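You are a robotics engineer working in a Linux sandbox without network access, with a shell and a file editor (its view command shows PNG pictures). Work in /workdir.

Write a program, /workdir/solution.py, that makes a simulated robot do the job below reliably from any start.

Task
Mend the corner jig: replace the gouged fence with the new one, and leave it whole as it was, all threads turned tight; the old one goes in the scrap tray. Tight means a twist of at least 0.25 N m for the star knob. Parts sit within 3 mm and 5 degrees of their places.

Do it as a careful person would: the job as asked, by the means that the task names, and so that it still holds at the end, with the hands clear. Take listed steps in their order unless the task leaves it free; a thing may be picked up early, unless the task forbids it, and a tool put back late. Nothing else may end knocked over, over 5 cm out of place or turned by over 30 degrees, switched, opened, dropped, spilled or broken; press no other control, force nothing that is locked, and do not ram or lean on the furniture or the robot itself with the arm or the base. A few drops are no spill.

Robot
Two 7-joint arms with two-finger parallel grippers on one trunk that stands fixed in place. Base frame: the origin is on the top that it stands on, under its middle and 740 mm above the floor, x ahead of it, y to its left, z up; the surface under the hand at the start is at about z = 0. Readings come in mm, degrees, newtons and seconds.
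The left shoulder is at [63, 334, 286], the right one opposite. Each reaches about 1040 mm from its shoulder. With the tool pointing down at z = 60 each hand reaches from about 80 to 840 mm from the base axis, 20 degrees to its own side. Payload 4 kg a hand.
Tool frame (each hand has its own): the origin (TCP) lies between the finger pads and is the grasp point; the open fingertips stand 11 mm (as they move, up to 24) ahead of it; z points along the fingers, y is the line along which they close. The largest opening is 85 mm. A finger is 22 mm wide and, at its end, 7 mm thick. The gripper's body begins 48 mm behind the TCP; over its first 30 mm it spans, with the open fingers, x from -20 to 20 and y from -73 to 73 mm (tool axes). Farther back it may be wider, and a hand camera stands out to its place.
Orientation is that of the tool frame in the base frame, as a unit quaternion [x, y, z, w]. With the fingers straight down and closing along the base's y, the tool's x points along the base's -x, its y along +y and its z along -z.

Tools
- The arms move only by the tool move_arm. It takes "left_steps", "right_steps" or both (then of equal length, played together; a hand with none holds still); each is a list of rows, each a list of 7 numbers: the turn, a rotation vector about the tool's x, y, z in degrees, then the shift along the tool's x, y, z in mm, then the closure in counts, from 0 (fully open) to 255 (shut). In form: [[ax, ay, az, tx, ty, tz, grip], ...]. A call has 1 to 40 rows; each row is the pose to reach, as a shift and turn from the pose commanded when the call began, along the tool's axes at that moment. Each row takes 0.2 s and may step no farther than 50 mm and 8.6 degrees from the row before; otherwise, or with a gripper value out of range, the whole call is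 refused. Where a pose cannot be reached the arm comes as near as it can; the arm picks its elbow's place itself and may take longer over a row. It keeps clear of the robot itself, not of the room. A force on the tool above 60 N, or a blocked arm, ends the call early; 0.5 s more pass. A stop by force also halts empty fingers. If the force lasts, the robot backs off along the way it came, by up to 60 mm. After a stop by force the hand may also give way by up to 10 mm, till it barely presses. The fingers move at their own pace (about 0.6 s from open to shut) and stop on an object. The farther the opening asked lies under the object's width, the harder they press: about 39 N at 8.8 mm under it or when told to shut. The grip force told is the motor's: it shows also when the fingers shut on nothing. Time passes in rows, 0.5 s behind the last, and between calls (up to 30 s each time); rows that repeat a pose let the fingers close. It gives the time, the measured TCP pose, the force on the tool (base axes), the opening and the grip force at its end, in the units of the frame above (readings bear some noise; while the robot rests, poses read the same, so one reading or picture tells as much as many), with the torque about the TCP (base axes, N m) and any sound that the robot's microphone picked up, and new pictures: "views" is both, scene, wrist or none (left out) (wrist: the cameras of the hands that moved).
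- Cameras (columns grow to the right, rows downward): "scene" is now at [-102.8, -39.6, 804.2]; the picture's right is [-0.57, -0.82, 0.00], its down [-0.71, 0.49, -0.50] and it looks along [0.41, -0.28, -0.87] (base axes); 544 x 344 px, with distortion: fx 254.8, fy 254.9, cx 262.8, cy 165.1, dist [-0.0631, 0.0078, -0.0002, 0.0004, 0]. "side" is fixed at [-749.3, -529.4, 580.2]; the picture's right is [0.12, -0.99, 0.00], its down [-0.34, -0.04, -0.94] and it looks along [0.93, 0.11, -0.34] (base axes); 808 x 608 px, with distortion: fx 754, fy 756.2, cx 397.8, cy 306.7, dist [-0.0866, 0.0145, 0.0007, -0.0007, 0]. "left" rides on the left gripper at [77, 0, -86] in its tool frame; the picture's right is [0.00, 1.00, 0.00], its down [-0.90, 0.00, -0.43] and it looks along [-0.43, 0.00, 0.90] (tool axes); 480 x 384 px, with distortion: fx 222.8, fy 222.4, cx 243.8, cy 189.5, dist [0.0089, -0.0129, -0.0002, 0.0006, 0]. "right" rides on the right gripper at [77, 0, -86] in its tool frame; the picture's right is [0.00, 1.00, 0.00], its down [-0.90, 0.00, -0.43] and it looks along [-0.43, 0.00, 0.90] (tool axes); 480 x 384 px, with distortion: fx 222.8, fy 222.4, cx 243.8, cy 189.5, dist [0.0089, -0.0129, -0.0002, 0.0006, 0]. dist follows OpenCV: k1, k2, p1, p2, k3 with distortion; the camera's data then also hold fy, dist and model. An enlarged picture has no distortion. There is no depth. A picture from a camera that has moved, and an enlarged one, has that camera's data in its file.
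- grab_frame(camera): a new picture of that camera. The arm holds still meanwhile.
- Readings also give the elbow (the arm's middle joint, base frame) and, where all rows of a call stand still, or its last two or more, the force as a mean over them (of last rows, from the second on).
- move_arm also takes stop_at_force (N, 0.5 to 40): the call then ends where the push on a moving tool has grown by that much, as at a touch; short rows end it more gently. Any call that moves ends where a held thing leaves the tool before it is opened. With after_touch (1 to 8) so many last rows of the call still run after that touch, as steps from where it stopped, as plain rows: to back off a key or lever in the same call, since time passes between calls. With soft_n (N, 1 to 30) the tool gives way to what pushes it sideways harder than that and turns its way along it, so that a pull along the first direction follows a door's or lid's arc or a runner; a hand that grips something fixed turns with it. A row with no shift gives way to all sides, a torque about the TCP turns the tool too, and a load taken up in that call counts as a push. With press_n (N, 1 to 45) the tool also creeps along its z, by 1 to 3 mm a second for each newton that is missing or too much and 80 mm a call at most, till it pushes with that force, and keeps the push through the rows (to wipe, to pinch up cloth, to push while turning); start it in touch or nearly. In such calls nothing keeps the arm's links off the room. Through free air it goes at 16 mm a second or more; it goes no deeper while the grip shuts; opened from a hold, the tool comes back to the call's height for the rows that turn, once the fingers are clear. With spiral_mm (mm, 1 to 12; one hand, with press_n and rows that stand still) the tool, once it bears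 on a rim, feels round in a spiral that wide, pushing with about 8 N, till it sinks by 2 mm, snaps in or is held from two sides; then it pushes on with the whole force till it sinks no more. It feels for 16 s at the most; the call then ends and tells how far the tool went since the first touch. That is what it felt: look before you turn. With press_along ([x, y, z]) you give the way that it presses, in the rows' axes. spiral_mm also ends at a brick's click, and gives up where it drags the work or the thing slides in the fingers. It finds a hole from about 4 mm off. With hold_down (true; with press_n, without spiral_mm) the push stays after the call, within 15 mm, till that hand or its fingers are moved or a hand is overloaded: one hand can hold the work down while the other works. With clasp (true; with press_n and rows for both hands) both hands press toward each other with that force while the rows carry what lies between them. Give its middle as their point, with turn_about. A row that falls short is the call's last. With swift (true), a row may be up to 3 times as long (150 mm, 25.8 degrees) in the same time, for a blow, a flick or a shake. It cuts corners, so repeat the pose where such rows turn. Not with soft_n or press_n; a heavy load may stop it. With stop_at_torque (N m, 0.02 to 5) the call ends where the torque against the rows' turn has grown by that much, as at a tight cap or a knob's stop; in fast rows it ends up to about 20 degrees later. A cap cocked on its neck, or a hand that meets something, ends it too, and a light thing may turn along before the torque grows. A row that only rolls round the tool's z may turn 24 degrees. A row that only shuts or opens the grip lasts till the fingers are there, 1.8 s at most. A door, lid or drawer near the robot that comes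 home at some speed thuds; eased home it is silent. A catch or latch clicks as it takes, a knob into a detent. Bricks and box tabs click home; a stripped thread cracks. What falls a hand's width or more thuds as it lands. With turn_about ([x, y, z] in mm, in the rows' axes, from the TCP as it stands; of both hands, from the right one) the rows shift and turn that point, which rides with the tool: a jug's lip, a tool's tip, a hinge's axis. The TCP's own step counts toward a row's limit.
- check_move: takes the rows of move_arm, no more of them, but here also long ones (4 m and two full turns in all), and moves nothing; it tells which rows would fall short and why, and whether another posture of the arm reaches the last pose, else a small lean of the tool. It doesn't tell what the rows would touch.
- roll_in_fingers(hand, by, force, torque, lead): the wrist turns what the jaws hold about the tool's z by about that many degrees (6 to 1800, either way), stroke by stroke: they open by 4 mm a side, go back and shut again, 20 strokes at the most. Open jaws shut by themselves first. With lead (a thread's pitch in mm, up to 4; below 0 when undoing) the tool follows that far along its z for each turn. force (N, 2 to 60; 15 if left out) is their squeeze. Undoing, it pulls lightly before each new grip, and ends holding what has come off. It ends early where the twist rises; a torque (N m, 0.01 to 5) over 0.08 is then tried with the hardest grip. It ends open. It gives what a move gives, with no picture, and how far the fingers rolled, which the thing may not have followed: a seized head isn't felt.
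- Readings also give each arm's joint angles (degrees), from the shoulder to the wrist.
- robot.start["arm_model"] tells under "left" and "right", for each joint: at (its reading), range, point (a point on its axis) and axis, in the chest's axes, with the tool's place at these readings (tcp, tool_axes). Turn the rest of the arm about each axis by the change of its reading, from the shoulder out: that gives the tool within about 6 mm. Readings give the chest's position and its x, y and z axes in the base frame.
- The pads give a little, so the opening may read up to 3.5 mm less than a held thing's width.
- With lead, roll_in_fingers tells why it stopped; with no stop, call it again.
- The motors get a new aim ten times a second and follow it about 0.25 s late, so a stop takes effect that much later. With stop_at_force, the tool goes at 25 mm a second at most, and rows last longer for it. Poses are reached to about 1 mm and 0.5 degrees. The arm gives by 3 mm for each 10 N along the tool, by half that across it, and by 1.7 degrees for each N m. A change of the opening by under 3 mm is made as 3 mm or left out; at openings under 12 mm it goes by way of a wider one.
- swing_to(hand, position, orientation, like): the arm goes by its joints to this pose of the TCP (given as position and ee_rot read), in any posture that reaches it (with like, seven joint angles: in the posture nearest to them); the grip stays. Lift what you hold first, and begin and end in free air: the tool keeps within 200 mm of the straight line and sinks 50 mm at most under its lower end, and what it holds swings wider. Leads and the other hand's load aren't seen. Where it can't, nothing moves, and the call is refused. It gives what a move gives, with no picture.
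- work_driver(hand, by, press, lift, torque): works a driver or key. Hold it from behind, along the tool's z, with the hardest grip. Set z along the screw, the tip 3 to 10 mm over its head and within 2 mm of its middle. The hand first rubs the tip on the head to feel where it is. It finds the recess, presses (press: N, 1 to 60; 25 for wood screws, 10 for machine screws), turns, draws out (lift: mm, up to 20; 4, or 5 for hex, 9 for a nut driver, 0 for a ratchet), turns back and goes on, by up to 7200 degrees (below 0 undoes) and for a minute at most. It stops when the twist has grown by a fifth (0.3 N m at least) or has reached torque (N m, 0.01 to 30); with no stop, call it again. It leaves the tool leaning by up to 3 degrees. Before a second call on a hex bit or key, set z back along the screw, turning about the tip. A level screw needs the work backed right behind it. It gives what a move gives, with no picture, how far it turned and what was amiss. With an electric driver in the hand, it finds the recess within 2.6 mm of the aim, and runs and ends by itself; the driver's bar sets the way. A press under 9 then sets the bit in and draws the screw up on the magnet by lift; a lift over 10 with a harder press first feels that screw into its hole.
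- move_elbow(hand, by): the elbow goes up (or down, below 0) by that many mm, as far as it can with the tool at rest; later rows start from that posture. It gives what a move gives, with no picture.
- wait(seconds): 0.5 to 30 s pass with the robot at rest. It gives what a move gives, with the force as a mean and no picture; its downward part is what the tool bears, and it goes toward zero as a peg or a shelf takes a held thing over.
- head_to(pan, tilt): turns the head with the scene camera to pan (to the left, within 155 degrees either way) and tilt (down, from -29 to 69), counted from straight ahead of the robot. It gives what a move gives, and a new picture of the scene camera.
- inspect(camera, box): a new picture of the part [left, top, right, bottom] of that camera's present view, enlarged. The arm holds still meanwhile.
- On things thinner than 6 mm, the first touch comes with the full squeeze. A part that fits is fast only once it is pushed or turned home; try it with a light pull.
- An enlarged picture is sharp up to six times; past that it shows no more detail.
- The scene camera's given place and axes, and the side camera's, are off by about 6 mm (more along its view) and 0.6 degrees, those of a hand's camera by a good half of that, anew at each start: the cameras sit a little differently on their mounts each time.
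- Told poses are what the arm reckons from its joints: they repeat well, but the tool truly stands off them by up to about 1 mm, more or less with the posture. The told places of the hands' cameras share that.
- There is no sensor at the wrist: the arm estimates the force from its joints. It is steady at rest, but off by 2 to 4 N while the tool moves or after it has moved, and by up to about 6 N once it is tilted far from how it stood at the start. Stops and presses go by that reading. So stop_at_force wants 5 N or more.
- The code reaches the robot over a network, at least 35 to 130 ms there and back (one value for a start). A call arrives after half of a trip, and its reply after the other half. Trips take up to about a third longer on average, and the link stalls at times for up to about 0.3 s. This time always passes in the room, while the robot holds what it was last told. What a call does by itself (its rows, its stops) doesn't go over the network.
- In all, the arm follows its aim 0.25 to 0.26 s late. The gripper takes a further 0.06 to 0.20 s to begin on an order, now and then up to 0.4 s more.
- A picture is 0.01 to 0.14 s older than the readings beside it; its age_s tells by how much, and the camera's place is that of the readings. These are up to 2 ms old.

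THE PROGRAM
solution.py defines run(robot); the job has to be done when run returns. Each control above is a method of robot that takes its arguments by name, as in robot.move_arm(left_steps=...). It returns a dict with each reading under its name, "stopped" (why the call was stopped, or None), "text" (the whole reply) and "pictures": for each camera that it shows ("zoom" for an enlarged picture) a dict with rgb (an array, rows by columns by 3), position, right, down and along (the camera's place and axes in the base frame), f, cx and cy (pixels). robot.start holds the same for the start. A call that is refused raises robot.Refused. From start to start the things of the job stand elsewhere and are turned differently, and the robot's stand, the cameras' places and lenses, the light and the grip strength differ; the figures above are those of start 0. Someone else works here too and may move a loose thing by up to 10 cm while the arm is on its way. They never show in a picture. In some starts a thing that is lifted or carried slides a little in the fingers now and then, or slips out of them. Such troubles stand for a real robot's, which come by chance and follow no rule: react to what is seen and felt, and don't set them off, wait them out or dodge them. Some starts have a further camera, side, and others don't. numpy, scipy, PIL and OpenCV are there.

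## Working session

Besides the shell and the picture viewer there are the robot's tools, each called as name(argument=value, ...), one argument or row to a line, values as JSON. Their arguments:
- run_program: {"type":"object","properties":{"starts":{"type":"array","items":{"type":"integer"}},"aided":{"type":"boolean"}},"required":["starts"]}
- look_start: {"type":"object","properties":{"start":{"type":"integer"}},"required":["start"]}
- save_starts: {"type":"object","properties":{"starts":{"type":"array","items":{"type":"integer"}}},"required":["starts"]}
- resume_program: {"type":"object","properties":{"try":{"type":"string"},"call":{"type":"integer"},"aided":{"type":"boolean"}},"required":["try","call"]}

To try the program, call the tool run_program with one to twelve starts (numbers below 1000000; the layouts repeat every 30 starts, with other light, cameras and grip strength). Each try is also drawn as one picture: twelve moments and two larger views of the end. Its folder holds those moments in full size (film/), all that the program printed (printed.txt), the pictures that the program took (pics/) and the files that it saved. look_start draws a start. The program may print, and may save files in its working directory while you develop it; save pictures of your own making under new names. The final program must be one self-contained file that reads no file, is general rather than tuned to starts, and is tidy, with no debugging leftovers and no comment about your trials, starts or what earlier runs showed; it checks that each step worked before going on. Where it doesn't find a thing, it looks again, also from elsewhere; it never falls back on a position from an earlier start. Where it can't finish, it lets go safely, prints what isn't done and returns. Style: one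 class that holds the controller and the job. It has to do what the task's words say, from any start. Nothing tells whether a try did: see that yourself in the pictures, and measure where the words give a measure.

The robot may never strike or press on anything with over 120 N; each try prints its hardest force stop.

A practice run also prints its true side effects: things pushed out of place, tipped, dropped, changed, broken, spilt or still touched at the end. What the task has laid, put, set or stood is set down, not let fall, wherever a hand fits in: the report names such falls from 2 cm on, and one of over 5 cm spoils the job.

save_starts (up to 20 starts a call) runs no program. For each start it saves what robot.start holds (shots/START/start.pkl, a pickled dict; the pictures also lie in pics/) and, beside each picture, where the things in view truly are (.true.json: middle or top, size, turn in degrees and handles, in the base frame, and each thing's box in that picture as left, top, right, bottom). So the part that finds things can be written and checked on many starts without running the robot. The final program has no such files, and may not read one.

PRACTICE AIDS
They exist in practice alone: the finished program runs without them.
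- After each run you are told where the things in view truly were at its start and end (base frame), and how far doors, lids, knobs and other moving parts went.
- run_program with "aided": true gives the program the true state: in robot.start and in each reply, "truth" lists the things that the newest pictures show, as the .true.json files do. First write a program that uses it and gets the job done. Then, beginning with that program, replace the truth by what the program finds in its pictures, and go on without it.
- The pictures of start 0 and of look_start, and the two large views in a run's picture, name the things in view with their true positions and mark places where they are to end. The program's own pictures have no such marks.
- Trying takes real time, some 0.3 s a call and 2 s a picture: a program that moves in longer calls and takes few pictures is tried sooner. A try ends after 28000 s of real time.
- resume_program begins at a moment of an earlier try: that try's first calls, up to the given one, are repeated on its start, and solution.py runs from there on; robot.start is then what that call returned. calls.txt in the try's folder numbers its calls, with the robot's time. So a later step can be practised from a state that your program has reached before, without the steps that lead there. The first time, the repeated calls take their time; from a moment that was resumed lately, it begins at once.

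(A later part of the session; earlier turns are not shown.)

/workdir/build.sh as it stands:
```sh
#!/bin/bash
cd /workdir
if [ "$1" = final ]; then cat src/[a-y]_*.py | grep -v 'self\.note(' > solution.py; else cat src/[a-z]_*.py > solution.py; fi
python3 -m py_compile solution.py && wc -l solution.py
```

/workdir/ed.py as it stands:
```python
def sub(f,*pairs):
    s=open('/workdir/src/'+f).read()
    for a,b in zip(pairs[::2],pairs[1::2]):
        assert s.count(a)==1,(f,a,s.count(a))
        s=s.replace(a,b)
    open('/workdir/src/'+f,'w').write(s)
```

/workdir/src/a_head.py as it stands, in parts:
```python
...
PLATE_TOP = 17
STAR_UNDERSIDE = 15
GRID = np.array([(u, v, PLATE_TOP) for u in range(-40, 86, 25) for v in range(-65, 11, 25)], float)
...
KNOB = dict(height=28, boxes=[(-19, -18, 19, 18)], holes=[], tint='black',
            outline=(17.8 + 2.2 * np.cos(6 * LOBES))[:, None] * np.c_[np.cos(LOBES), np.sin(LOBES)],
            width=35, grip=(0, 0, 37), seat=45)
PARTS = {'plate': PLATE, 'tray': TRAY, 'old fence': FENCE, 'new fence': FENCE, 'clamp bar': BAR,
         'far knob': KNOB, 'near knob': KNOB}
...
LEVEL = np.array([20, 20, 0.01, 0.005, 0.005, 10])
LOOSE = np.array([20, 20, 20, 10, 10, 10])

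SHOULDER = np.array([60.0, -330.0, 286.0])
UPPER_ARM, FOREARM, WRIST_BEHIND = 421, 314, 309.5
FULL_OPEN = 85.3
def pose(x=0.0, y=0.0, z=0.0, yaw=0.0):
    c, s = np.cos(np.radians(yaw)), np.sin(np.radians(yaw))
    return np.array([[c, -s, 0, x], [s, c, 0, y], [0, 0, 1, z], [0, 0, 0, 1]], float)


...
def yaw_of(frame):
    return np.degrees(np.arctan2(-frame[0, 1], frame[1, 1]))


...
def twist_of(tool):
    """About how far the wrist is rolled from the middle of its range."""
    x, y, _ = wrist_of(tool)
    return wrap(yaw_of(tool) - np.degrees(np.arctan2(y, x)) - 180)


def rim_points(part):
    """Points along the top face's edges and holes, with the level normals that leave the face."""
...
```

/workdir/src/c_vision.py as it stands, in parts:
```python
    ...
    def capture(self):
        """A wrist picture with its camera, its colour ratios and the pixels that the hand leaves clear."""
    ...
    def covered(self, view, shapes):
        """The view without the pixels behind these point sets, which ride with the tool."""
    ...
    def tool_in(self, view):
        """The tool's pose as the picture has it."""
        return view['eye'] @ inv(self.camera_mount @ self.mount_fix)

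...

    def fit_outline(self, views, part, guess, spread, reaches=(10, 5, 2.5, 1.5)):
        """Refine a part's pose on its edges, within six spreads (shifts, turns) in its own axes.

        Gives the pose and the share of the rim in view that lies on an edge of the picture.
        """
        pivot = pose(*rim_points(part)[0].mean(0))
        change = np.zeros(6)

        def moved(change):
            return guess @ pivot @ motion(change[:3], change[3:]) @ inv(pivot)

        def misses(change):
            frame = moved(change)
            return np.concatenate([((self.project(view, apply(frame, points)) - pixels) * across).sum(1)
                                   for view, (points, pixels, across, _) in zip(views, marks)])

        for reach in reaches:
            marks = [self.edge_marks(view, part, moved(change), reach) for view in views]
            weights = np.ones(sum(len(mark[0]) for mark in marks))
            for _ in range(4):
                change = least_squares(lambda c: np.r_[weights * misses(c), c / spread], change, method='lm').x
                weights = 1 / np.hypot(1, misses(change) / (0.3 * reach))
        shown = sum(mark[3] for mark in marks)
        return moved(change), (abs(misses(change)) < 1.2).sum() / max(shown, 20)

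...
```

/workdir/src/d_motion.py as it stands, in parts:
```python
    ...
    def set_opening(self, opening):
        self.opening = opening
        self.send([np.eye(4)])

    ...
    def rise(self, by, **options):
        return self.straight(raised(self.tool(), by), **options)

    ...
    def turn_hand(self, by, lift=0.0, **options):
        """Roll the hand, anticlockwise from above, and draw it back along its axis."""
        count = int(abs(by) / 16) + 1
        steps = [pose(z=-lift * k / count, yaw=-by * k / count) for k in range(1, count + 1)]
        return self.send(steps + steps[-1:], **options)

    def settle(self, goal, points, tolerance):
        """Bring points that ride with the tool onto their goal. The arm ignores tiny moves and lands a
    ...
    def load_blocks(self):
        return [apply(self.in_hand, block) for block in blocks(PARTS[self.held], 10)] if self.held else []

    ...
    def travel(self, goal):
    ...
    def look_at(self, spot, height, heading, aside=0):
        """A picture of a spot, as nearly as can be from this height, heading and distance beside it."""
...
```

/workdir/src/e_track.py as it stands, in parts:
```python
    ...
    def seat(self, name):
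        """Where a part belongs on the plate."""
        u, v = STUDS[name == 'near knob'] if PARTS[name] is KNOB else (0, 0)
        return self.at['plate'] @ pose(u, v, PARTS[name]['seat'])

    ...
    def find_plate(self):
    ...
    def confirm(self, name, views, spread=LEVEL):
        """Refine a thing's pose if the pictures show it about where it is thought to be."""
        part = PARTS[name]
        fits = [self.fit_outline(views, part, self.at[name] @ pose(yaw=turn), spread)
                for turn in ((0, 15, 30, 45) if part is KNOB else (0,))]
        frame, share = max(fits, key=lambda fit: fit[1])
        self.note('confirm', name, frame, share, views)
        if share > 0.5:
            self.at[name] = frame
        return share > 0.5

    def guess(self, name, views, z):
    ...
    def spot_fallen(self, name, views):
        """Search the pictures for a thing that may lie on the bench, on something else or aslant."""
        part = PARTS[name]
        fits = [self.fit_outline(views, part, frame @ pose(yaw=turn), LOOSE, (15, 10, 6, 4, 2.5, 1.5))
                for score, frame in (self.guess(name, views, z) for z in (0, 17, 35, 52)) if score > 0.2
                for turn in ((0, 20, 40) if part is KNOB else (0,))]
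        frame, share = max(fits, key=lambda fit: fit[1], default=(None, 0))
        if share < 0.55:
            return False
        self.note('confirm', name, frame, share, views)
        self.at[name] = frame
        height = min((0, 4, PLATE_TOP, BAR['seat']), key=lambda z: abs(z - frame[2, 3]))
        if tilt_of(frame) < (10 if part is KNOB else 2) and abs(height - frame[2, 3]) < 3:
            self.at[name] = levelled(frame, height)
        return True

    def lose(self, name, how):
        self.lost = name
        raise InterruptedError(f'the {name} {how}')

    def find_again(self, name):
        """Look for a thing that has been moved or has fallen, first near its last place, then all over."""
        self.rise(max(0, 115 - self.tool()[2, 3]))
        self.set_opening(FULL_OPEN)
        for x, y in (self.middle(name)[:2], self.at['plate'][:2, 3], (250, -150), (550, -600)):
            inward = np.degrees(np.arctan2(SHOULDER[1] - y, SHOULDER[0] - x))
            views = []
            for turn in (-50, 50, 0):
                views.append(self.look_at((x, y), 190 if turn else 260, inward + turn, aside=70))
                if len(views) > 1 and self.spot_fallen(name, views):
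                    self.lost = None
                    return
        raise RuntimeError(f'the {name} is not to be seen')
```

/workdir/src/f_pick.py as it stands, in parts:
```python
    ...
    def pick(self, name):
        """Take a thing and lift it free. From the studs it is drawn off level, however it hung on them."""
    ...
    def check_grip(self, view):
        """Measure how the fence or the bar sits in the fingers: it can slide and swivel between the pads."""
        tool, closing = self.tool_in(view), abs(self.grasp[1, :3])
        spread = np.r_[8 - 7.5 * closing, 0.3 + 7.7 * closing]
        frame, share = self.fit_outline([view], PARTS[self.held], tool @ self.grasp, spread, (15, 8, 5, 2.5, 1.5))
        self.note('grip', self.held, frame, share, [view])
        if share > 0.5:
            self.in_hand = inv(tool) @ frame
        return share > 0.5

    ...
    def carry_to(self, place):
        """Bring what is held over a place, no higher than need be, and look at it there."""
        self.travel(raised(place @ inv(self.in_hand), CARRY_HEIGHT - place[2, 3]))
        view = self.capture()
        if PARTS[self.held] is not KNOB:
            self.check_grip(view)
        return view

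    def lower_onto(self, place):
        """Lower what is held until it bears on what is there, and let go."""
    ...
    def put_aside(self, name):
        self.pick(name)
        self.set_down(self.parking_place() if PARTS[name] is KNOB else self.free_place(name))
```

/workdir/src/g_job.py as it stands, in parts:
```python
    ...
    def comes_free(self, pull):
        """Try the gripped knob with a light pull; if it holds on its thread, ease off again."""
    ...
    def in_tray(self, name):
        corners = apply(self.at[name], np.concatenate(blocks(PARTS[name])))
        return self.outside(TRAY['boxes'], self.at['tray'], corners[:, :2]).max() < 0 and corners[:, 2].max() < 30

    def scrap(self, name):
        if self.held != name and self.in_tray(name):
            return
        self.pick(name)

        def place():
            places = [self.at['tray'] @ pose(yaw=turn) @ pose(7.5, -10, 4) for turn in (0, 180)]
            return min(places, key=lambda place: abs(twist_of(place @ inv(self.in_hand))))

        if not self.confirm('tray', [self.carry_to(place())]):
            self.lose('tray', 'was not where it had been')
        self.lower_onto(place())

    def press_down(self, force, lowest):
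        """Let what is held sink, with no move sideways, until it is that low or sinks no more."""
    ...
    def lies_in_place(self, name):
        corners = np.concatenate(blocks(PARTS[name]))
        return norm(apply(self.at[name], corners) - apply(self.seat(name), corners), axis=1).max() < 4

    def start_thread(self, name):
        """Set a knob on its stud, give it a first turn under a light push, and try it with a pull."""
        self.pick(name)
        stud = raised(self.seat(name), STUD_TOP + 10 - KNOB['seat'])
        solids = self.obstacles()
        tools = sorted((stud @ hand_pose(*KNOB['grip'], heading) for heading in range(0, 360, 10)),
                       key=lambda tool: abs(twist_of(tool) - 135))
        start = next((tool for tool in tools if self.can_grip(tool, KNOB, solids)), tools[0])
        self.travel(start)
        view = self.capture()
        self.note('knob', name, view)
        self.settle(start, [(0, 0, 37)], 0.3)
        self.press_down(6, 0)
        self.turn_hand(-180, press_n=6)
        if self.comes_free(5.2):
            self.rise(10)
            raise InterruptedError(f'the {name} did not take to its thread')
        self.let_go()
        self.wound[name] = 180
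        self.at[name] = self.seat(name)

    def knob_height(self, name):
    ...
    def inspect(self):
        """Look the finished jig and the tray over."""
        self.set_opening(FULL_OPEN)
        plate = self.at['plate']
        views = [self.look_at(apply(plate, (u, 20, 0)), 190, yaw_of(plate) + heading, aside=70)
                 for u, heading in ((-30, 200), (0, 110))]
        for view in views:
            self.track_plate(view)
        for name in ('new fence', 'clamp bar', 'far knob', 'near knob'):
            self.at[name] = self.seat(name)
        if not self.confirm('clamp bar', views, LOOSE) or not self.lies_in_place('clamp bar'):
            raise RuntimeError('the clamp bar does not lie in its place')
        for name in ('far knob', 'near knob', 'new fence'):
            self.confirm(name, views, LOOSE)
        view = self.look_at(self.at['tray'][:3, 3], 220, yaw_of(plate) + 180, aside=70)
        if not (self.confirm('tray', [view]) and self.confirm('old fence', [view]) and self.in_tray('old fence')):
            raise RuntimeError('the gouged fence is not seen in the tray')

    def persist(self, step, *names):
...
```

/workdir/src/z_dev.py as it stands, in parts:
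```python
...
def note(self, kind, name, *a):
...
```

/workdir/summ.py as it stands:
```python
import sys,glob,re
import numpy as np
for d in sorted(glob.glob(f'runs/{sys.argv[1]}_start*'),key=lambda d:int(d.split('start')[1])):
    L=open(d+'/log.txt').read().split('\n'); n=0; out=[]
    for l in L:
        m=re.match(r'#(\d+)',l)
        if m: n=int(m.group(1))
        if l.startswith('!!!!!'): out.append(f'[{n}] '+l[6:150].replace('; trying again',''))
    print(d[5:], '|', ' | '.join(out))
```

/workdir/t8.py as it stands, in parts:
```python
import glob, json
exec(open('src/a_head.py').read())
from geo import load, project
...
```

```bash
cd /workdir && python - <<'EOF'
from ed import sub
sub('a_head.py', "STAR_UNDERSIDE = 15", "STAR_UNDERSIDE = 17",
"LOOSE = np.array([20, 20, 20, 10, 10, 10])\n", "LOOSE = np.array([20, 20, 20, 10, 10, 10])\nBETWEEN_PADS = np.array([8, 0.5, 8, 0.3, 8, 0.3])\n")
sub('c_vision.py',
"""    def fit_outline(self, views, part, guess, spread, reaches=(10, 5, 2.5, 1.5)):
        \"\"\"Refine a part's pose on its edges, within six spreads (shifts, turns) in its own axes.

        Gives the pose and the share of the rim in view that lies on an edge of the picture.
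        \"\"\"
        pivot = pose(*rim_points(part)[0].mean(0))
""",
"""    def fit_outline(self, views, part, guess, spread, reach=10, axes=np.eye(3)):
        \"\"\"Refine a part's pose on edges within reach, by six spreads (shifts, turns) in these of its axes.

        Gives the pose and the share of the rim in view that lies on an edge of the picture.
        \"\"\"
        pivot = pose(*rim_points(part)[0].mean(0))
        pivot[:3, :3] = axes
""",
"        for reach in reaches:\n", "        for reach in np.geomspace(reach, 1.5, int(reach / 4) + 2):\n")
sub('e_track.py',
"""        fits = [self.fit_outline(views, part, self.at[name] @ pose(yaw=turn), spread)
                for turn in ((0, 15, 30, 45) if part is KNOB else (0,))]
        frame, share = max(fits, key=lambda fit: fit[1])
        self.note('confirm', name, frame, share, views)
        if share > 0.5:
            self.at[name] = frame
        return share > 0.5
""",
"""        fits = [self.fit_outline(views, part, self.at[name] @ pose(yaw=turn), spread, 6 if part is KNOB else 10)
                for turn in ((0, 15, 30, 45) if part is KNOB else (0,))]
        frame, share = max(fits, key=lambda fit: fit[1])
        self.note('confirm', name, frame, share, views)
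        seen = share > (0.66 if part is KNOB else 0.5)
        if seen:
            self.at[name] = frame
        return seen
""",
"LOOSE, (15, 10, 6, 4, 2.5, 1.5))", "LOOSE, 16)",
"""        self.rise(max(0, 115 - self.tool()[2, 3]))
        self.set_opening(FULL_OPEN)
        for x, y""",
"""        if not self.held:
            self.rise(max(0, 115 - self.tool()[2, 3]))
            self.set_opening(FULL_OPEN)
        for x, y""")
sub('f_pick.py',
"""        \"\"\"Measure how the fence or the bar sits in the fingers: it can slide and swivel between the pads.\"\"\"
        tool, closing = self.tool_in(view), abs(self.grasp[1, :3])
        spread = np.r_[8 - 7.5 * closing, 0.3 + 7.7 * closing]
        frame, share = self.fit_outline([view], PARTS[self.held], tool @ self.grasp, spread, (15, 8, 5, 2.5, 1.5))
""",
"""        \"\"\"Measure how the held part sits in the fingers: it can slide and swivel between the pads.\"\"\"
        tool, part = self.tool_in(view), PARTS[self.held]
        frame, share = self.fit_outline([view], part, tool @ self.grasp, BETWEEN_PADS, 15, self.grasp[:3, :3].T)
""")
sub('g_job.py',
"""        if self.held != name and self.in_tray(name):
            return
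        self.pick(name)

        def place():
            places = [self.at['tray'] @ pose(yaw=turn) @ pose(7.5, -10, 4) for turn in (0, 180)]
            return min(places, key=lambda place: abs(twist_of(place @ inv(self.in_hand))))

        if not self.confirm('tray', [self.carry_to(place())]):
            self.lose('tray', 'was not where it had been')
        self.lower_onto(place())
""",
"""        \"\"\"Lay a fence in the tray, and see that it lies there.\"\"\"
        def place():
            places = [self.at['tray'] @ pose(yaw=turn) @ pose(7.5, -10, 4) for turn in (0, 180)]
            return min(places, key=lambda place: abs(twist_of(place @ inv(self.in_hand))))

        if self.held:
            self.find_again('tray')
        if self.held or not self.in_tray(name):
            self.pick(name)
            if not self.confirm('tray', [self.covered(self.carry_to(place()), self.load_blocks())]):
                raise InterruptedError('the tray was not where it had been')
            self.lower_onto(place())
        view = self.look_at(self.at['tray'][:3, 3], 160, yaw_of(self.tool()), aside=40)
        if not self.confirm('tray', [view]):
            self.lose('tray', 'was not where it had been')
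        if not self.confirm(name, [view]) or not self.in_tray(name):
            self.lose(name, 'does not lie in the tray')
""",
"""        self.travel(start)
        view = self.capture()
        self.note('knob', name, view)
        self.settle(start, [(0, 0, 37)], 0.3)
        self.press_down(6, 0)
        self.turn_hand(-180, press_n=6)
        if self.comes_free(5.2):
            self.rise(10)
            raise InterruptedError(f'the {name} did not take to its thread')
""",
"""        self.travel(start)
        self.settle(start, [(0, 0, 37)], 0.3)
        if self.check_grip(self.capture()) and norm((self.in_hand[:3, 3] - self.grasp[:3, 3]) / (1.6, 1.6, 7)) > 1:
            self.put_aside(name)
            raise InterruptedError(f'the {name} had shifted in the fingers')
        self.press_down(6, 0)
        self.turn_hand(-180, press_n=6)
        if self.comes_free(5.2):
            self.rise(10)
            self.put_aside(name)
            self.find_plate()
            raise InterruptedError(f'the {name} did not take to its thread')
""",
"""        \"\"\"Look the finished jig and the tray over.\"\"\"""", """        \"\"\"Look the finished jig over: the bar lies level on the fence, and both knobs are down on it.\"\"\"""",
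"""        for name in ('new fence', 'clamp bar', 'far knob', 'near knob'):
            self.at[name] = self.seat(name)
        if not self.confirm('clamp bar', views, LOOSE) or not self.lies_in_place('clamp bar'):
            raise RuntimeError('the clamp bar does not lie in its place')
        for name in ('far knob', 'near knob', 'new fence'):
            self.confirm(name, views, LOOSE)
        view = self.look_at(self.at['tray'][:3, 3], 220, yaw_of(plate) + 180, aside=70)
        if not (self.confirm('tray', [view]) and self.confirm('old fence', [view]) and self.in_tray('old fence')):
            raise RuntimeError('the gouged fence is not seen in the tray')
""",
"""        for name in ('clamp bar', 'far knob', 'near knob'):
            self.at[name] = self.seat(name)
            if not self.confirm(name, views, LOOSE) or norm(self.at[name][:3, 3] - self.seat(name)[:3, 3]) > 3.5:
                raise RuntimeError(f'the {name} is not seen in its place')
""")
EOF
./build.sh; grep -n "lower_onto\|carry_to" src/*.py
```

```text
1276 solution.py
src/f_pick.py:111:    def carry_to(self, place):
src/f_pick.py:119:    def lower_onto(self, place):
src/f_pick.py:131:        self.carry_to(place)
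src/f_pick.py:132:        self.lower_onto(place)
src/g_job.py:54:            if not self.confirm('tray', [self.covered(self.carry_to(place()), self.load_blocks())]):
src/g_job.py:56:            self.lower_onto(place())
```

```bash
cd /workdir && python - <<'EOF'
from ed import sub
sub('f_pick.py', """        if PARTS[self.held] is not KNOB:
            self.check_grip(view)
        return view""", """        self.check_grip(view)
        return view""")
EOF
./build.sh
```

```text
1275 solution.py
```

run_program(
  starts=[0,1,3,4,6,7,8,9,14,15,16,17],
  aided=true,
)

```text
start 0: the program ran to its end; ended at 897 s after 547 calls; force stops 0; side effects: none; picture: runs/018_start0/film.png
truly, at the start (base frame, mm): new fence middle [188.0, -196.0, 9.0], turned 3.0 degrees; clamp bar middle [356.0, -367.0, 40.0], turned -45.0 degrees; star knob middle [434.0, -379.0, 59.0], turned -45.0 degrees; star knob middle [278.0, -347.0, 59.0], turned -45.0 degrees; gouged fence middle [358.0, -381.0, 26.0], turned -45.0 degrees; scrap tray top [573.0, -572.0, 4.0], turned -45.0 degrees; jig plate middle [361.0, -388.0, 26.0], turned -45.0 degrees; scrap tray middle [573.0, -572.0, 18.0], turned -45.0 degrees; jig leaflet middle [641.0, -261.0, 133.0], turned -29.0 degrees
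truly, at the end (base frame, mm): new fence middle [358.0, -380.0, 26.0], turned -44.0 degrees; clamp bar middle [356.0, -366.0, 40.0], turned -44.0 degrees; star knob middle [433.0, -377.0, 59.0], turned 52.0 degrees; star knob middle [277.0, -348.0, 59.0], turned 68.0 degrees; gouged fence middle [571.0, -577.0, 13.0], turned -45.0 degrees; scrap tray top [573.0, -572.0, 4.0], turned -45.0 degrees; jig plate middle [361.0, -387.0, 26.0], turned -44.0 degrees; jig leaflet middle [641.0, -261.0, 133.0], turned -29.0 degrees; scrap tray middle [573.0, -572.0, 18.0], turned -45.0 degrees
the clamp bar slipped out of the fingers; trying again
The jig is mended and the gouged fence is in the scrap tray.

start 1: the program ran to its end; ended at 1020 s after 618 calls; force stops 0; side effects: none; picture: runs/018_start1/film.png
truly, at the start (base frame, mm): new fence middle [138.0, -199.0, 9.0], turned -60.0 degrees; clamp bar middle [356.0, -367.0, 40.0], turned -45.0 degrees; star knob middle [434.0, -379.0, 59.0], turned -45.0 degrees; star knob middle [278.0, -347.0, 59.0], turned -45.0 degrees; gouged fence middle [358.0, -381.0, 26.0], turned -45.0 degrees; scrap tray top [573.0, -572.0, 4.0], turned -45.0 degrees; jig leaflet middle [450.0, -163.0, 133.0], turned -43.0 degrees; jig plate middle [361.0, -388.0, 26.0], turned -45.0 degrees; scrap tray middle [573.0, -572.0, 18.0], turned -45.0 degrees
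truly, at the end (base frame, mm): new fence middle [359.0, -374.0, 26.0], turned -45.0 degrees; clamp bar middle [357.0, -359.0, 40.0], turned -45.0 degrees; star knob middle [435.0, -372.0, 59.0], turned 54.0 degrees; star knob middle [279.0, -340.0, 59.0], turned 65.0 degrees; gouged fence middle [570.0, -577.0, 13.0], turned -45.0 degrees; scrap tray top [573.0, -572.0, 4.0], turned -45.0 degrees; jig plate middle [362.0, -381.0, 26.0], turned -45.0 degrees; jig leaflet middle [450.0, -163.0, 133.0], turned -43.0 degrees; scrap tray middle [573.0, -572.0, 18.0], turned -45.0 degrees
the clamp bar slipped out of the fingers; trying again
the far knob was not where it had been; trying again
the far knob has been moved; trying again
the far knob did not take to its thread; trying again
The jig is mended and the gouged fence is in the scrap tray.

start 3: the program ran to its end; ended at 880 s after 526 calls; force stops 0; side effects: none; picture: runs/018_start3/film.png
truly, at the start (base frame, mm): new fence middle [199.0, -126.0, 9.0], turned -30.0 degrees; clamp bar middle [356.0, -367.0, 40.0], turned -45.0 degrees; star knob middle [434.0, -379.0, 59.0], turned -45.0 degrees; star knob middle [278.0, -347.0, 59.0], turned -45.0 degrees; gouged fence middle [358.0, -381.0, 26.0], turned -45.0 degrees; scrap tray top [573.0, -572.0, 4.0], turned -45.0 degrees; jig plate middle [361.0, -388.0, 26.0], turned -45.0 degrees; scrap tray middle [573.0, -572.0, 18.0], turned -45.0 degrees; jig leaflet middle [600.0, -244.0, 133.0], turned -48.0 degrees
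truly, at the end (base frame, mm): new fence middle [358.0, -381.0, 26.0], turned -44.0 degrees; clamp bar middle [357.0, -367.0, 40.0], turned -44.0 degrees; star knob middle [435.0, -378.0, 59.0], turned -60.0 degrees; star knob middle [278.0, -348.0, 59.0], turned 60.0 degrees; gouged fence middle [574.0, -582.0, 13.0], turned -45.0 degrees; scrap tray top [573.0, -572.0, 4.0], turned -45.0 degrees; jig plate middle [362.0, -388.0, 26.0], turned -44.0 degrees; jig leaflet middle [600.0, -244.0, 133.0], turned -48.0 degrees; scrap tray middle [573.0, -572.0, 18.0], turned -45.0 degrees
The jig is mended and the gouged fence is in the scrap tray.

start 4: the program ran to its end; ended at 913 s after 535 calls; force stops 0; side effects: none; picture: runs/018_start4/film.png
truly, at the start (base frame, mm): new fence middle [184.0, -208.0, 9.0], turned -146.0 degrees; clamp bar middle [356.0, -367.0, 40.0], turned -45.0 degrees; star knob middle [434.0, -379.0, 59.0], turned -45.0 degrees; star knob middle [278.0, -347.0, 59.0], turned -45.0 degrees; gouged fence middle [358.0, -381.0, 26.0], turned -45.0 degrees; scrap tray top [573.0, -572.0, 4.0], turned -45.0 degrees; jig leaflet middle [585.0, -200.0, 133.0], turned -55.0 degrees; jig plate middle [361.0, -388.0, 26.0], turned -45.0 degrees; scrap tray middle [573.0, -572.0, 18.0], turned -45.0 degrees
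truly, at the end (base frame, mm): new fence middle [358.0, -381.0, 26.0], turned -45.0 degrees; clamp bar middle [356.0, -367.0, 40.0], turned -45.0 degrees; star knob middle [434.0, -379.0, 59.0], turned 54.0 degrees; star knob middle [277.0, -347.0, 59.0], turned 67.0 degrees; gouged fence middle [571.0, -577.0, 13.0], turned -45.0 degrees; scrap tray top [573.0, -572.0, 4.0], turned -45.0 degrees; jig plate middle [361.0, -388.0, 26.0], turned -45.0 degrees; jig leaflet middle [585.0, -200.0, 133.0], turned -55.0 degrees; scrap tray middle [573.0, -572.0, 18.0], turned -45.0 degrees
The jig is mended and the gouged fence is in the scrap tray.

start 6: the program ran to its end; ended at 891 s after 542 calls; force stops 0; side effects: none; picture: runs/018_start6/film.png
truly, at the start (base frame, mm): new fence middle [166.0, -113.0, 9.0], turned -154.0 degrees; clamp bar middle [356.0, -367.0, 40.0], turned -45.0 degrees; star knob middle [434.0, -379.0, 59.0], turned -45.0 degrees; star knob middle [278.0, -347.0, 59.0], turned -45.0 degrees; gouged fence middle [358.0, -381.0, 26.0], turned -45.0 degrees; scrap tray top [573.0, -572.0, 4.0], turned -45.0 degrees; jig leaflet middle [583.0, -192.0, 133.0], turned -51.0 degrees; scrap tray middle [573.0, -572.0, 18.0], turned -45.0 degrees; jig plate middle [361.0, -388.0, 26.0], turned -45.0 degrees
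truly, at the end (base frame, mm): new fence middle [358.0, -381.0, 26.0], turned -44.0 degrees; clamp bar middle [356.0, -366.0, 40.0], turned -44.0 degrees; star knob middle [434.0, -378.0, 59.0], turned 60.0 degrees; star knob middle [277.0, -348.0, 59.0], turned 177.0 degrees; gouged fence middle [576.0, -582.0, 13.0], turned -45.0 degrees; scrap tray top [573.0, -572.0, 4.0], turned -45.0 degrees; jig plate middle [361.0, -388.0, 26.0], turned -44.0 degrees; jig leaflet middle [583.0, -192.0, 133.0], turned -51.0 degrees; scrap tray middle [573.0, -572.0, 18.0], turned -45.0 degrees
the near knob had shifted in the fingers; trying again
The jig is mended and the gouged fence is in the scrap tray.

start 7: the program ran to its end; ended at 873 s after 509 calls; force stops 0; side effects: none; picture: runs/018_start7/film.png
truly, at the start (base frame, mm): new fence middle [194.0, -172.0, 9.0], turned -66.0 degrees; clamp bar middle [427.0, -437.0, 40.0], turned -45.0 degrees; star knob middle [505.0, -450.0, 59.0], turned -45.0 degrees; star knob middle [349.0, -418.0, 59.0], turned -45.0 degrees; gouged fence middle [429.0, -452.0, 26.0], turned -45.0 degrees; scrap tray top [644.0, -643.0, 4.0], turned -45.0 degrees; jig plate middle [432.0, -459.0, 26.0], turned -45.0 degrees; scrap tray middle [644.0, -643.0, 18.0], turned -45.0 degrees; jig leaflet middle [677.0, -314.0, 133.0], turned -38.0 degrees
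truly, at the end (base frame, mm): new fence middle [429.0, -451.0, 26.0], turned -45.0 degrees; clamp bar middle [427.0, -437.0, 40.0], turned -45.0 degrees; star knob middle [505.0, -449.0, 59.0], turned 100.0 degrees; star knob middle [348.0, -418.0, 59.0], turned 106.0 degrees; gouged fence middle [639.0, -646.0, 13.0], turned -45.0 degrees; scrap tray top [644.0, -643.0, 4.0], turned -45.0 degrees; jig plate middle [432.0, -459.0, 26.0], turned -45.0 degrees; jig leaflet middle [677.0, -314.0, 133.0], turned -38.0 degrees; scrap tray middle [644.0, -643.0, 18.0], turned -45.0 degrees
The jig is mended and the gouged fence is in the scrap tray.

start 8: the program ran to its end; ended at 842 s after 503 calls; force stops 0; side effects: none; picture: runs/018_start8/film.png
truly, at the start (base frame, mm): new fence middle [260.0, -311.0, 9.0], turned -119.0 degrees; clamp bar middle [427.0, -437.0, 40.0], turned -45.0 degrees; star knob middle [505.0, -450.0, 59.0], turned -45.0 degrees; star knob middle [349.0, -418.0, 59.0], turned -45.0 degrees; gouged fence middle [428.0, -452.0, 26.0], turned -45.0 degrees; scrap tray top [644.0, -643.0, 4.0], turned -45.0 degrees; jig plate middle [432.0, -459.0, 26.0], turned -45.0 degrees; jig leaflet middle [561.0, -191.0, 133.0], turned -53.0 degrees; scrap tray middle [644.0, -643.0, 18.0], turned -45.0 degrees
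truly, at the end (base frame, mm): new fence middle [429.0, -451.0, 26.0], turned -45.0 degrees; clamp bar middle [428.0, -437.0, 40.0], turned -45.0 degrees; star knob middle [505.0, -449.0, 59.0], turned 114.0 degrees; star knob middle [349.0, -417.0, 59.0], turned 107.0 degrees; gouged fence middle [636.0, -644.0, 13.0], turned -45.0 degrees; scrap tray top [644.0, -643.0, 4.0], turned -45.0 degrees; jig plate middle [432.0, -458.0, 26.0], turned -45.0 degrees; jig leaflet middle [561.0, -191.0, 133.0], turned -53.0 degrees; scrap tray middle [644.0, -643.0, 18.0], turned -45.0 degrees
the old fence slipped out of the fingers; trying again
The jig is mended and the gouged fence is in the scrap tray.

start 9: the program ran to its end; ended at 1026 s after 638 calls; force stops 0; side effects: none; picture: runs/018_start9/film.png
truly, at the start (base frame, mm): new fence middle [188.0, -246.0, 9.0], turned 144.0 degrees; clamp bar middle [356.0, -367.0, 40.0], turned -45.0 degrees; star knob middle [434.0, -379.0, 59.0], turned -45.0 degrees; star knob middle [278.0, -347.0, 59.0], turned -45.0 degrees; gouged fence middle [358.0, -381.0, 26.0], turned -45.0 degrees; scrap tray top [573.0, -572.0, 4.0], turned -45.0 degrees; jig leaflet middle [561.0, -158.0, 133.0], turned -45.0 degrees; scrap tray middle [573.0, -572.0, 18.0], turned -45.0 degrees; jig plate middle [361.0, -388.0, 26.0], turned -45.0 degrees
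truly, at the end (base frame, mm): new fence middle [357.0, -382.0, 26.0], turned -44.0 degrees; clamp bar middle [355.0, -368.0, 40.0], turned -44.0 degrees; star knob middle [389.0, -500.0, 31.0], turned -105.0 degrees; star knob middle [277.0, -349.0, 59.0], turned -118.0 degrees; gouged fence middle [571.0, -580.0, 13.0], turned -45.0 degrees; scrap tray top [573.0, -572.0, 4.0], turned -45.0 degrees; jig plate middle [361.0, -389.0, 26.0], turned -44.0 degrees; scrap tray middle [573.0, -572.0, 18.0], turned -45.0 degrees; jig leaflet middle [561.0, -158.0, 133.0], turned -45.0 degrees
the old fence does not lie in the tray; trying again
the near knob had shifted in the fingers; trying again
the far knob had shifted in the fingers; trying again
the far knob had shifted in the fingers; trying again
the far knob had shifted in the fingers; trying again
the far knob had shifted in the fingers; trying again
the far knob had shifted in the fingers; trying again
the far knob had shifted in the fingers; trying again
the far knob had shifted in the fingers; trying again
the far knob had shifted in the fingers; trying again
Stopped: too many tries went wrong. Not done: tighten the far knob, check the work.

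start 14: the program ran to its end; ended at 914 s after 524 calls; force stops 0; side effects: none; picture: runs/018_start14/film.png
truly, at the start (base frame, mm): new fence middle [209.0, -24.0, 9.0], turned 156.0 degrees; clamp bar middle [356.0, -367.0, 40.0], turned -45.0 degrees; star knob middle [434.0, -379.0, 59.0], turned -45.0 degrees; star knob middle [278.0, -347.0, 59.0], turned -45.0 degrees; gouged fence middle [358.0, -381.0, 26.0], turned -45.0 degrees; scrap tray top [573.0, -572.0, 4.0], turned -45.0 degrees; scrap tray middle [573.0, -572.0, 18.0], turned -45.0 degrees; jig plate middle [361.0, -388.0, 26.0], turned -45.0 degrees; jig leaflet middle [649.0, -248.0, 133.0], turned -53.0 degrees
truly, at the end (base frame, mm): new fence middle [359.0, -382.0, 26.0], turned -45.0 degrees; clamp bar middle [358.0, -367.0, 40.0], turned -45.0 degrees; star knob middle [436.0, -379.0, 59.0], turned -83.0 degrees; star knob middle [279.0, -347.0, 59.0], turned 62.0 degrees; gouged fence middle [571.0, -579.0, 13.0], turned -45.0 degrees; scrap tray top [573.0, -572.0, 4.0], turned -45.0 degrees; jig plate middle [363.0, -388.0, 26.0], turned -45.0 degrees; jig leaflet middle [649.0, -248.0, 133.0], turned -53.0 degrees; scrap tray middle [573.0, -572.0, 18.0], turned -45.0 degrees
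The jig is mended and the gouged fence is in the scrap tray.

start 15: the program ran to its end; ended at 862 s after 513 calls; force stops 0; side effects: none; picture: runs/018_start15/film.png
truly, at the start (base frame, mm): new fence middle [168.0, -146.0, 9.0], turned -133.0 degrees; clamp bar middle [356.0, -367.0, 40.0], turned -45.0 degrees; star knob middle [434.0, -379.0, 59.0], turned -45.0 degrees; star knob middle [278.0, -347.0, 59.0], turned -45.0 degrees; gouged fence middle [358.0, -381.0, 26.0], turned -45.0 degrees; scrap tray top [573.0, -572.0, 4.0], turned -45.0 degrees; scrap tray middle [573.0, -572.0, 18.0], turned -45.0 degrees; jig plate middle [361.0, -388.0, 26.0], turned -45.0 degrees; jig leaflet middle [548.0, -166.0, 133.0], turned -39.0 degrees
truly, at the end (base frame, mm): new fence middle [358.0, -383.0, 26.0], turned -45.0 degrees; clamp bar middle [355.0, -368.0, 40.0], turned -45.0 degrees; star knob middle [434.0, -380.0, 59.0], turned 56.0 degrees; star knob middle [277.0, -349.0, 59.0], turned 55.0 degrees; gouged fence middle [570.0, -577.0, 13.0], turned -45.0 degrees; scrap tray top [573.0, -572.0, 4.0], turned -45.0 degrees; jig plate middle [361.0, -390.0, 26.0], turned -45.0 degrees; jig leaflet middle [548.0, -166.0, 133.0], turned -39.0 degrees; scrap tray middle [573.0, -572.0, 18.0], turned -45.0 degrees
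The jig is mended and the gouged fence is in the scrap tray.

start 16: the program ran to its end; ended at 948 s after 551 calls; force stops 0; side effects: none; picture: runs/018_start16/film.png
truly, at the start (base frame, mm): new fence middle [199.0, -142.0, 9.0], turned 152.0 degrees; clamp bar middle [356.0, -367.0, 40.0], turned -45.0 degrees; star knob middle [434.0, -379.0, 59.0], turned -45.0 degrees; star knob middle [278.0, -347.0, 59.0], turned -45.0 degrees; gouged fence middle [358.0, -381.0, 26.0], turned -45.0 degrees; scrap tray top [573.0, -572.0, 4.0], turned -45.0 degrees; scrap tray middle [573.0, -572.0, 18.0], turned -45.0 degrees; jig leaflet middle [561.0, -141.0, 133.0], turned -43.0 degrees; jig plate middle [361.0, -388.0, 26.0], turned -45.0 degrees
truly, at the end (base frame, mm): new fence middle [357.0, -382.0, 26.0], turned -45.0 degrees; clamp bar middle [355.0, -368.0, 40.0], turned -45.0 degrees; star knob middle [433.0, -379.0, 59.0], turned 174.0 degrees; star knob middle [277.0, -349.0, 59.0], turned 174.0 degrees; gouged fence middle [573.0, -581.0, 13.0], turned -44.0 degrees; scrap tray top [573.0, -572.0, 4.0], turned -45.0 degrees; jig plate middle [361.0, -389.0, 26.0], turned -44.0 degrees; jig leaflet middle [561.0, -141.0, 133.0], turned -43.0 degrees; scrap tray middle [573.0, -572.0, 18.0], turned -45.0 degrees
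the new fence was not where it had been; trying again
the near knob had shifted in the fingers; trying again
the far knob had shifted in the fingers; trying again
The jig is mended and the gouged fence is in the scrap tray.

start 17: the program ran to its end; ended at 851 s after 512 calls; force stops 0; side effects: none; picture: runs/018_start17/film.png
truly, at the start (base frame, mm): new fence middle [207.0, -58.0, 9.0], turned 15.0 degrees; clamp bar middle [356.0, -367.0, 40.0], turned -45.0 degrees; star knob middle [434.0, -379.0, 59.0], turned -45.0 degrees; star knob middle [278.0, -347.0, 59.0], turned -45.0 degrees; gouged fence middle [358.0, -381.0, 26.0], turned -45.0 degrees; scrap tray top [573.0, -572.0, 4.0], turned -45.0 degrees; scrap tray middle [573.0, -572.0, 18.0], turned -45.0 degrees; jig leaflet middle [618.0, -227.0, 133.0], turned -36.0 degrees; jig plate middle [361.0, -388.0, 26.0], turned -45.0 degrees
truly, at the end (base frame, mm): new fence middle [358.0, -383.0, 26.0], turned -45.0 degrees; clamp bar middle [357.0, -368.0, 40.0], turned -45.0 degrees; star knob middle [435.0, -380.0, 59.0], turned -31.0 degrees; star knob middle [279.0, -349.0, 59.0], turned 59.0 degrees; gouged fence middle [571.0, -579.0, 13.0], turned -45.0 degrees; scrap tray top [573.0, -572.0, 4.0], turned -45.0 degrees; jig plate middle [362.0, -390.0, 26.0], turned -45.0 degrees; jig leaflet middle [618.0, -227.0, 133.0], turned -36.0 degrees; scrap tray middle [573.0, -572.0, 18.0], turned -45.0 degrees
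The jig is mended and the gouged fence is in the scrap tray.
```

```bash
cd /workdir && cp -r src old/src_018; python summ.py 018; grep -B3 "grip \(far\|near\) knob" runs/018_start9/log.txt | grep "grip\|TRUTH star" | cut -c1-170 | head -50
```

```text
018_start0 | [331] the clamp bar slipped out of the fingers | [545] The jig is mended and the gouged fence is in the scrap tray.
018_start1 | [250] the clamp bar slipped out of the fingers | [485] the far knob was not where it had been | [497] the far knob has been moved | [530] the far knob did not take to its thread | [616] The jig is mended and the gouged fence is in the scrap tray.
018_start3 | [524] The jig is mended and the gouged fence is in the scrap tray.
018_start4 | [533] The jig is mended and the gouged fence is in the scrap tray.
018_start6 | [370] the near knob had shifted in the fingers | [540] The jig is mended and the gouged fence is in the scrap tray.
018_start7 | [507] The jig is mended and the gouged fence is in the scrap tray.
018_start8 | [267] the old fence slipped out of the fingers | [501] The jig is mended and the gouged fence is in the scrap tray.
018_start9 | [271] the old fence does not lie in the tray | [375] the near knob had shifted in the fingers | [485] the far knob had shifted in the fingers | [507] the far knob had shifted in the fingers | [529] the far knob had shifted in the fingers | [547] the far knob had shifted in the fingers | [565] the far knob had shifted in the fingers | [587] the far knob had shifted in the fingers | [612] the far knob had shifted in the fingers | [636] the far knob had shifted in the fingers | [636] Stopped: too many tries went wrong. Not done: tighten the far knob, check the work.
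018_start14 | [522] The jig is mended and the gouged fence is in the scrap tray.
018_start15 | [511] The jig is mended and the gouged fence is in the scrap tray.
018_start16 | [275] the new fence was not where it had been | [362] the near knob had shifted in the fingers | [461] the far knob had shifted in the fingers | [549] The jig is mended and the gouged fence is in the scrap tray.
018_start17 | [510] The jig is mended and the gouged fence is in the scrap tray.
      TRUTH star knob [(389.0, -501.0, 59.0, 15.0, 1), (278.0, -347.0, 59.0, -45.0, 0)]
      TRUTH star knob [(389.0, -501.0, 59.0, 16.0, 1), (278.0, -347.0, 59.0, -45.0, 0)]
   grip far knob centre [ 388.77 -500.33   58.35] [15.31  2.46] share 1.00 [ 1.94 -0.07 -0.82 59.9   2.58]
      TRUTH star knob [(390.0, -502.0, 31.0, 15.0, 0), (435.0, -456.0, 58.0, 15.0, 0)]
   grip near knob centre [ 434.88 -455.61   57.43] [15.05  3.17] share 0.96 [ 1.53 -0.58  0.81 59.99  3.28]
      TRUTH star knob [(390.0, -502.0, 31.0, 15.0, 0), (277.0, -348.0, 75.0, -165.0, 0)]
   grip near knob centre [ 275.48 -346.39   74.96] [-164.84    1.42] share 1.00 [  2.71  -0.31   0.74 -60.07   1.26]
      TRUTH star knob [(390.0, -502.0, 31.0, 15.0, 0), (435.0, -456.0, 58.0, 135.0, 0)]
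   grip near knob centre [ 435.21 -454.85   57.08] [135.31   2.52] share 0.93 [  1.76  -0.05   1.44 -60.     2.68]
      TRUTH star knob [(390.0, -502.0, 31.0, 15.0, 0), (278.0, -348.0, 76.0, 15.0, 0)]
   grip near knob centre [ 276.65 -347.     76.08] [15.11  1.62] share 1.00 [  1.6   -0.01  -0.17 119.96   1.66]
      TRUTH star knob [(434.0, -379.0, 76.0, -175.0, 0), (277.0, -349.0, 59.0, -118.0, 0)]
      TRUTH star knob [(434.0, -380.0, 76.0, -175.0, 0), (277.0, -349.0, 59.0, -118.0, 0)]
   grip far knob centre [ 432.68 -377.76   76.58] [-174.61    1.48] share 1.00 [  2.33  -0.08  -0.26 -60.     1.67]
      TRUTH star knob [(388.0, -502.0, 57.0, 135.0, 0), (277.0, -349.0, 59.0, -118.0, 0)]
      TRUTH star knob [(388.0, -502.0, 57.0, 135.0, 1), (277.0, -349.0, 59.0, -118.0, 0)]
   grip far knob centre [ 388.43 -501.29   56.6 ] [135.05   3.07] share 1.00 [  1.39   0.1    0.63 -59.93   2.95]
      TRUTH star knob [(434.0, -380.0, 76.0, -55.0, 0), (277.0, -349.0, 59.0, -118.0, 0)]
   grip far knob centre [ 432.24 -377.88   76.29] [5.22 1.4 ] share 0.96 [  2.62  -0.44  -0.29 120.01   1.3 ]
      TRUTH star knob [(389.0, -502.0, 58.0, -105.0, 0), (277.0, -349.0, 59.0, -118.0, 0)]
   grip far knob centre [ 389.32 -500.62   57.64] [-44.75   2.2 ] share 1.00 [  1.67  -0.04   0.68 119.96   2.27]
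      TRUTH star knob [(434.0, -379.0, 75.0, 65.0, 0), (277.0, -349.0, 59.0, -118.0, 0)]
   grip far knob centre [ 432.4  -377.81   75.62] [125.24   1.25] share 1.00 [ 2.36 -0.12 -0.11 -0.01  1.45]
      TRUTH star knob [(389.0, -501.0, 58.0, 15.0, 0), (277.0, -349.0, 59.0, -118.0, 0)]
   grip far knob centre [ 389.28 -500.18   57.78] [75.28  2.16] share 1.00 [ 1.89 -0.11  0.74 -0.07  2.25]
      TRUTH star knob [(434.0, -379.0, 76.0, -175.0, 0), (277.0, -349.0, 59.0, -118.0, 0)]
   grip far knob centre [ 432.41 -377.65   76.44] [-114.92    1.84] share 0.96 [   2.61   -0.15   -0.33 -120.01    1.9 ]
      TRUTH star knob [(389.0, -502.0, 57.0, 135.0, 0), (277.0, -349.0, 59.0, -118.0, 0)]
      TRUTH star knob [(389.0, -502.0, 58.0, 135.0, 0), (277.0, -349.0, 59.0, -118.0, 0)]
   grip far knob centre [ 389.16 -501.04   57.12] [-164.71    2.66] share 1.00 [   1.67   -0.18    0.31 -120.08    2.53]
      TRUTH star knob [(434.0, -379.0, 76.0, -55.0, 0), (277.0, -349.0, 59.0, -118.0, 0)]
   grip far knob centre [ 432.44 -377.76   76.7 ] [5.1  1.44] share 0.96 [  2.31  -0.36  -0.09 119.98   1.49]
      TRUTH star knob [(390.0, -502.0, 57.0, -104.0, 0), (277.0, -349.0, 59.0, -118.0, 0)]
      TRUTH star knob [(390.0, -502.0, 58.0, -104.0, 0), (277.0, -349.0, 59.0, -118.0, 0)]
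   grip far knob centre [ 389.44 -500.63   57.11] [-44.42   1.96] share 1.00 [  2.19  -0.45   0.71 120.04   2.05]
      TRUTH star knob [(434.0, -380.0, 75.0, 65.0, 0), (277.0, -349.0, 59.0, -118.0, 0)]
   grip far knob centre [ 432.13 -377.91   75.71] [125.36   0.14] share 1.00 [ 1.98 -0.31 -0.3  -0.03  0.56]
      TRUTH star knob [(389.0, -503.0, 59.0, 15.0, 0), (277.0, -349.0, 59.0, -118.0, 0)]
   grip far knob centre [ 389.63 -501.46   58.29] [75.49  2.68] share 1.00 [ 1.54  0.08  0.73 -0.03  2.49]
      TRUTH star knob [(433.0, -379.0, 75.0, -175.0, 0), (277.0, -349.0, 59.0, -118.0, 0)]
   grip far knob centre [ 431.99 -377.21   75.64] [-114.85    1.47] share 1.00 [   2.78   -0.13    0.37 -120.07    1.41]
      TRUTH star knob [(389.0, -501.0, 57.0, 136.0, 0), (277.0, -349.0, 59.0, -118.0, 0)]
   grip far knob centre [ 389.5  -499.78   56.79] [-164.46    1.88] share 1.00 [   2.42   -0.02    1.04 -120.09    2.22]
      TRUTH star knob [(433.0, -379.0, 75.0, -55.0, 0), (277.0, -349.0, 59.0, -118.0, 0)]
   grip far knob centre [ 431.68 -377.1    76.05] [5.19 1.01] share 1.00 [  2.85  -0.3   -0.14 120.05   1.14]
      TRUTH star knob [(389.0, -501.0, 58.0, -105.0, 0), (277.0, -349.0, 59.0, -118.0, 0)]
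      TRUTH star knob [(389.0, -501.0, 57.0, -105.0, 0), (277.0, -349.0, 59.0, -118.0, 0)]
   grip far knob centre [ 389.22 -500.36   57.17] [-44.85   2.14] share 1.00 [  2.24  -0.09   1.24 119.89   2.  ]
```

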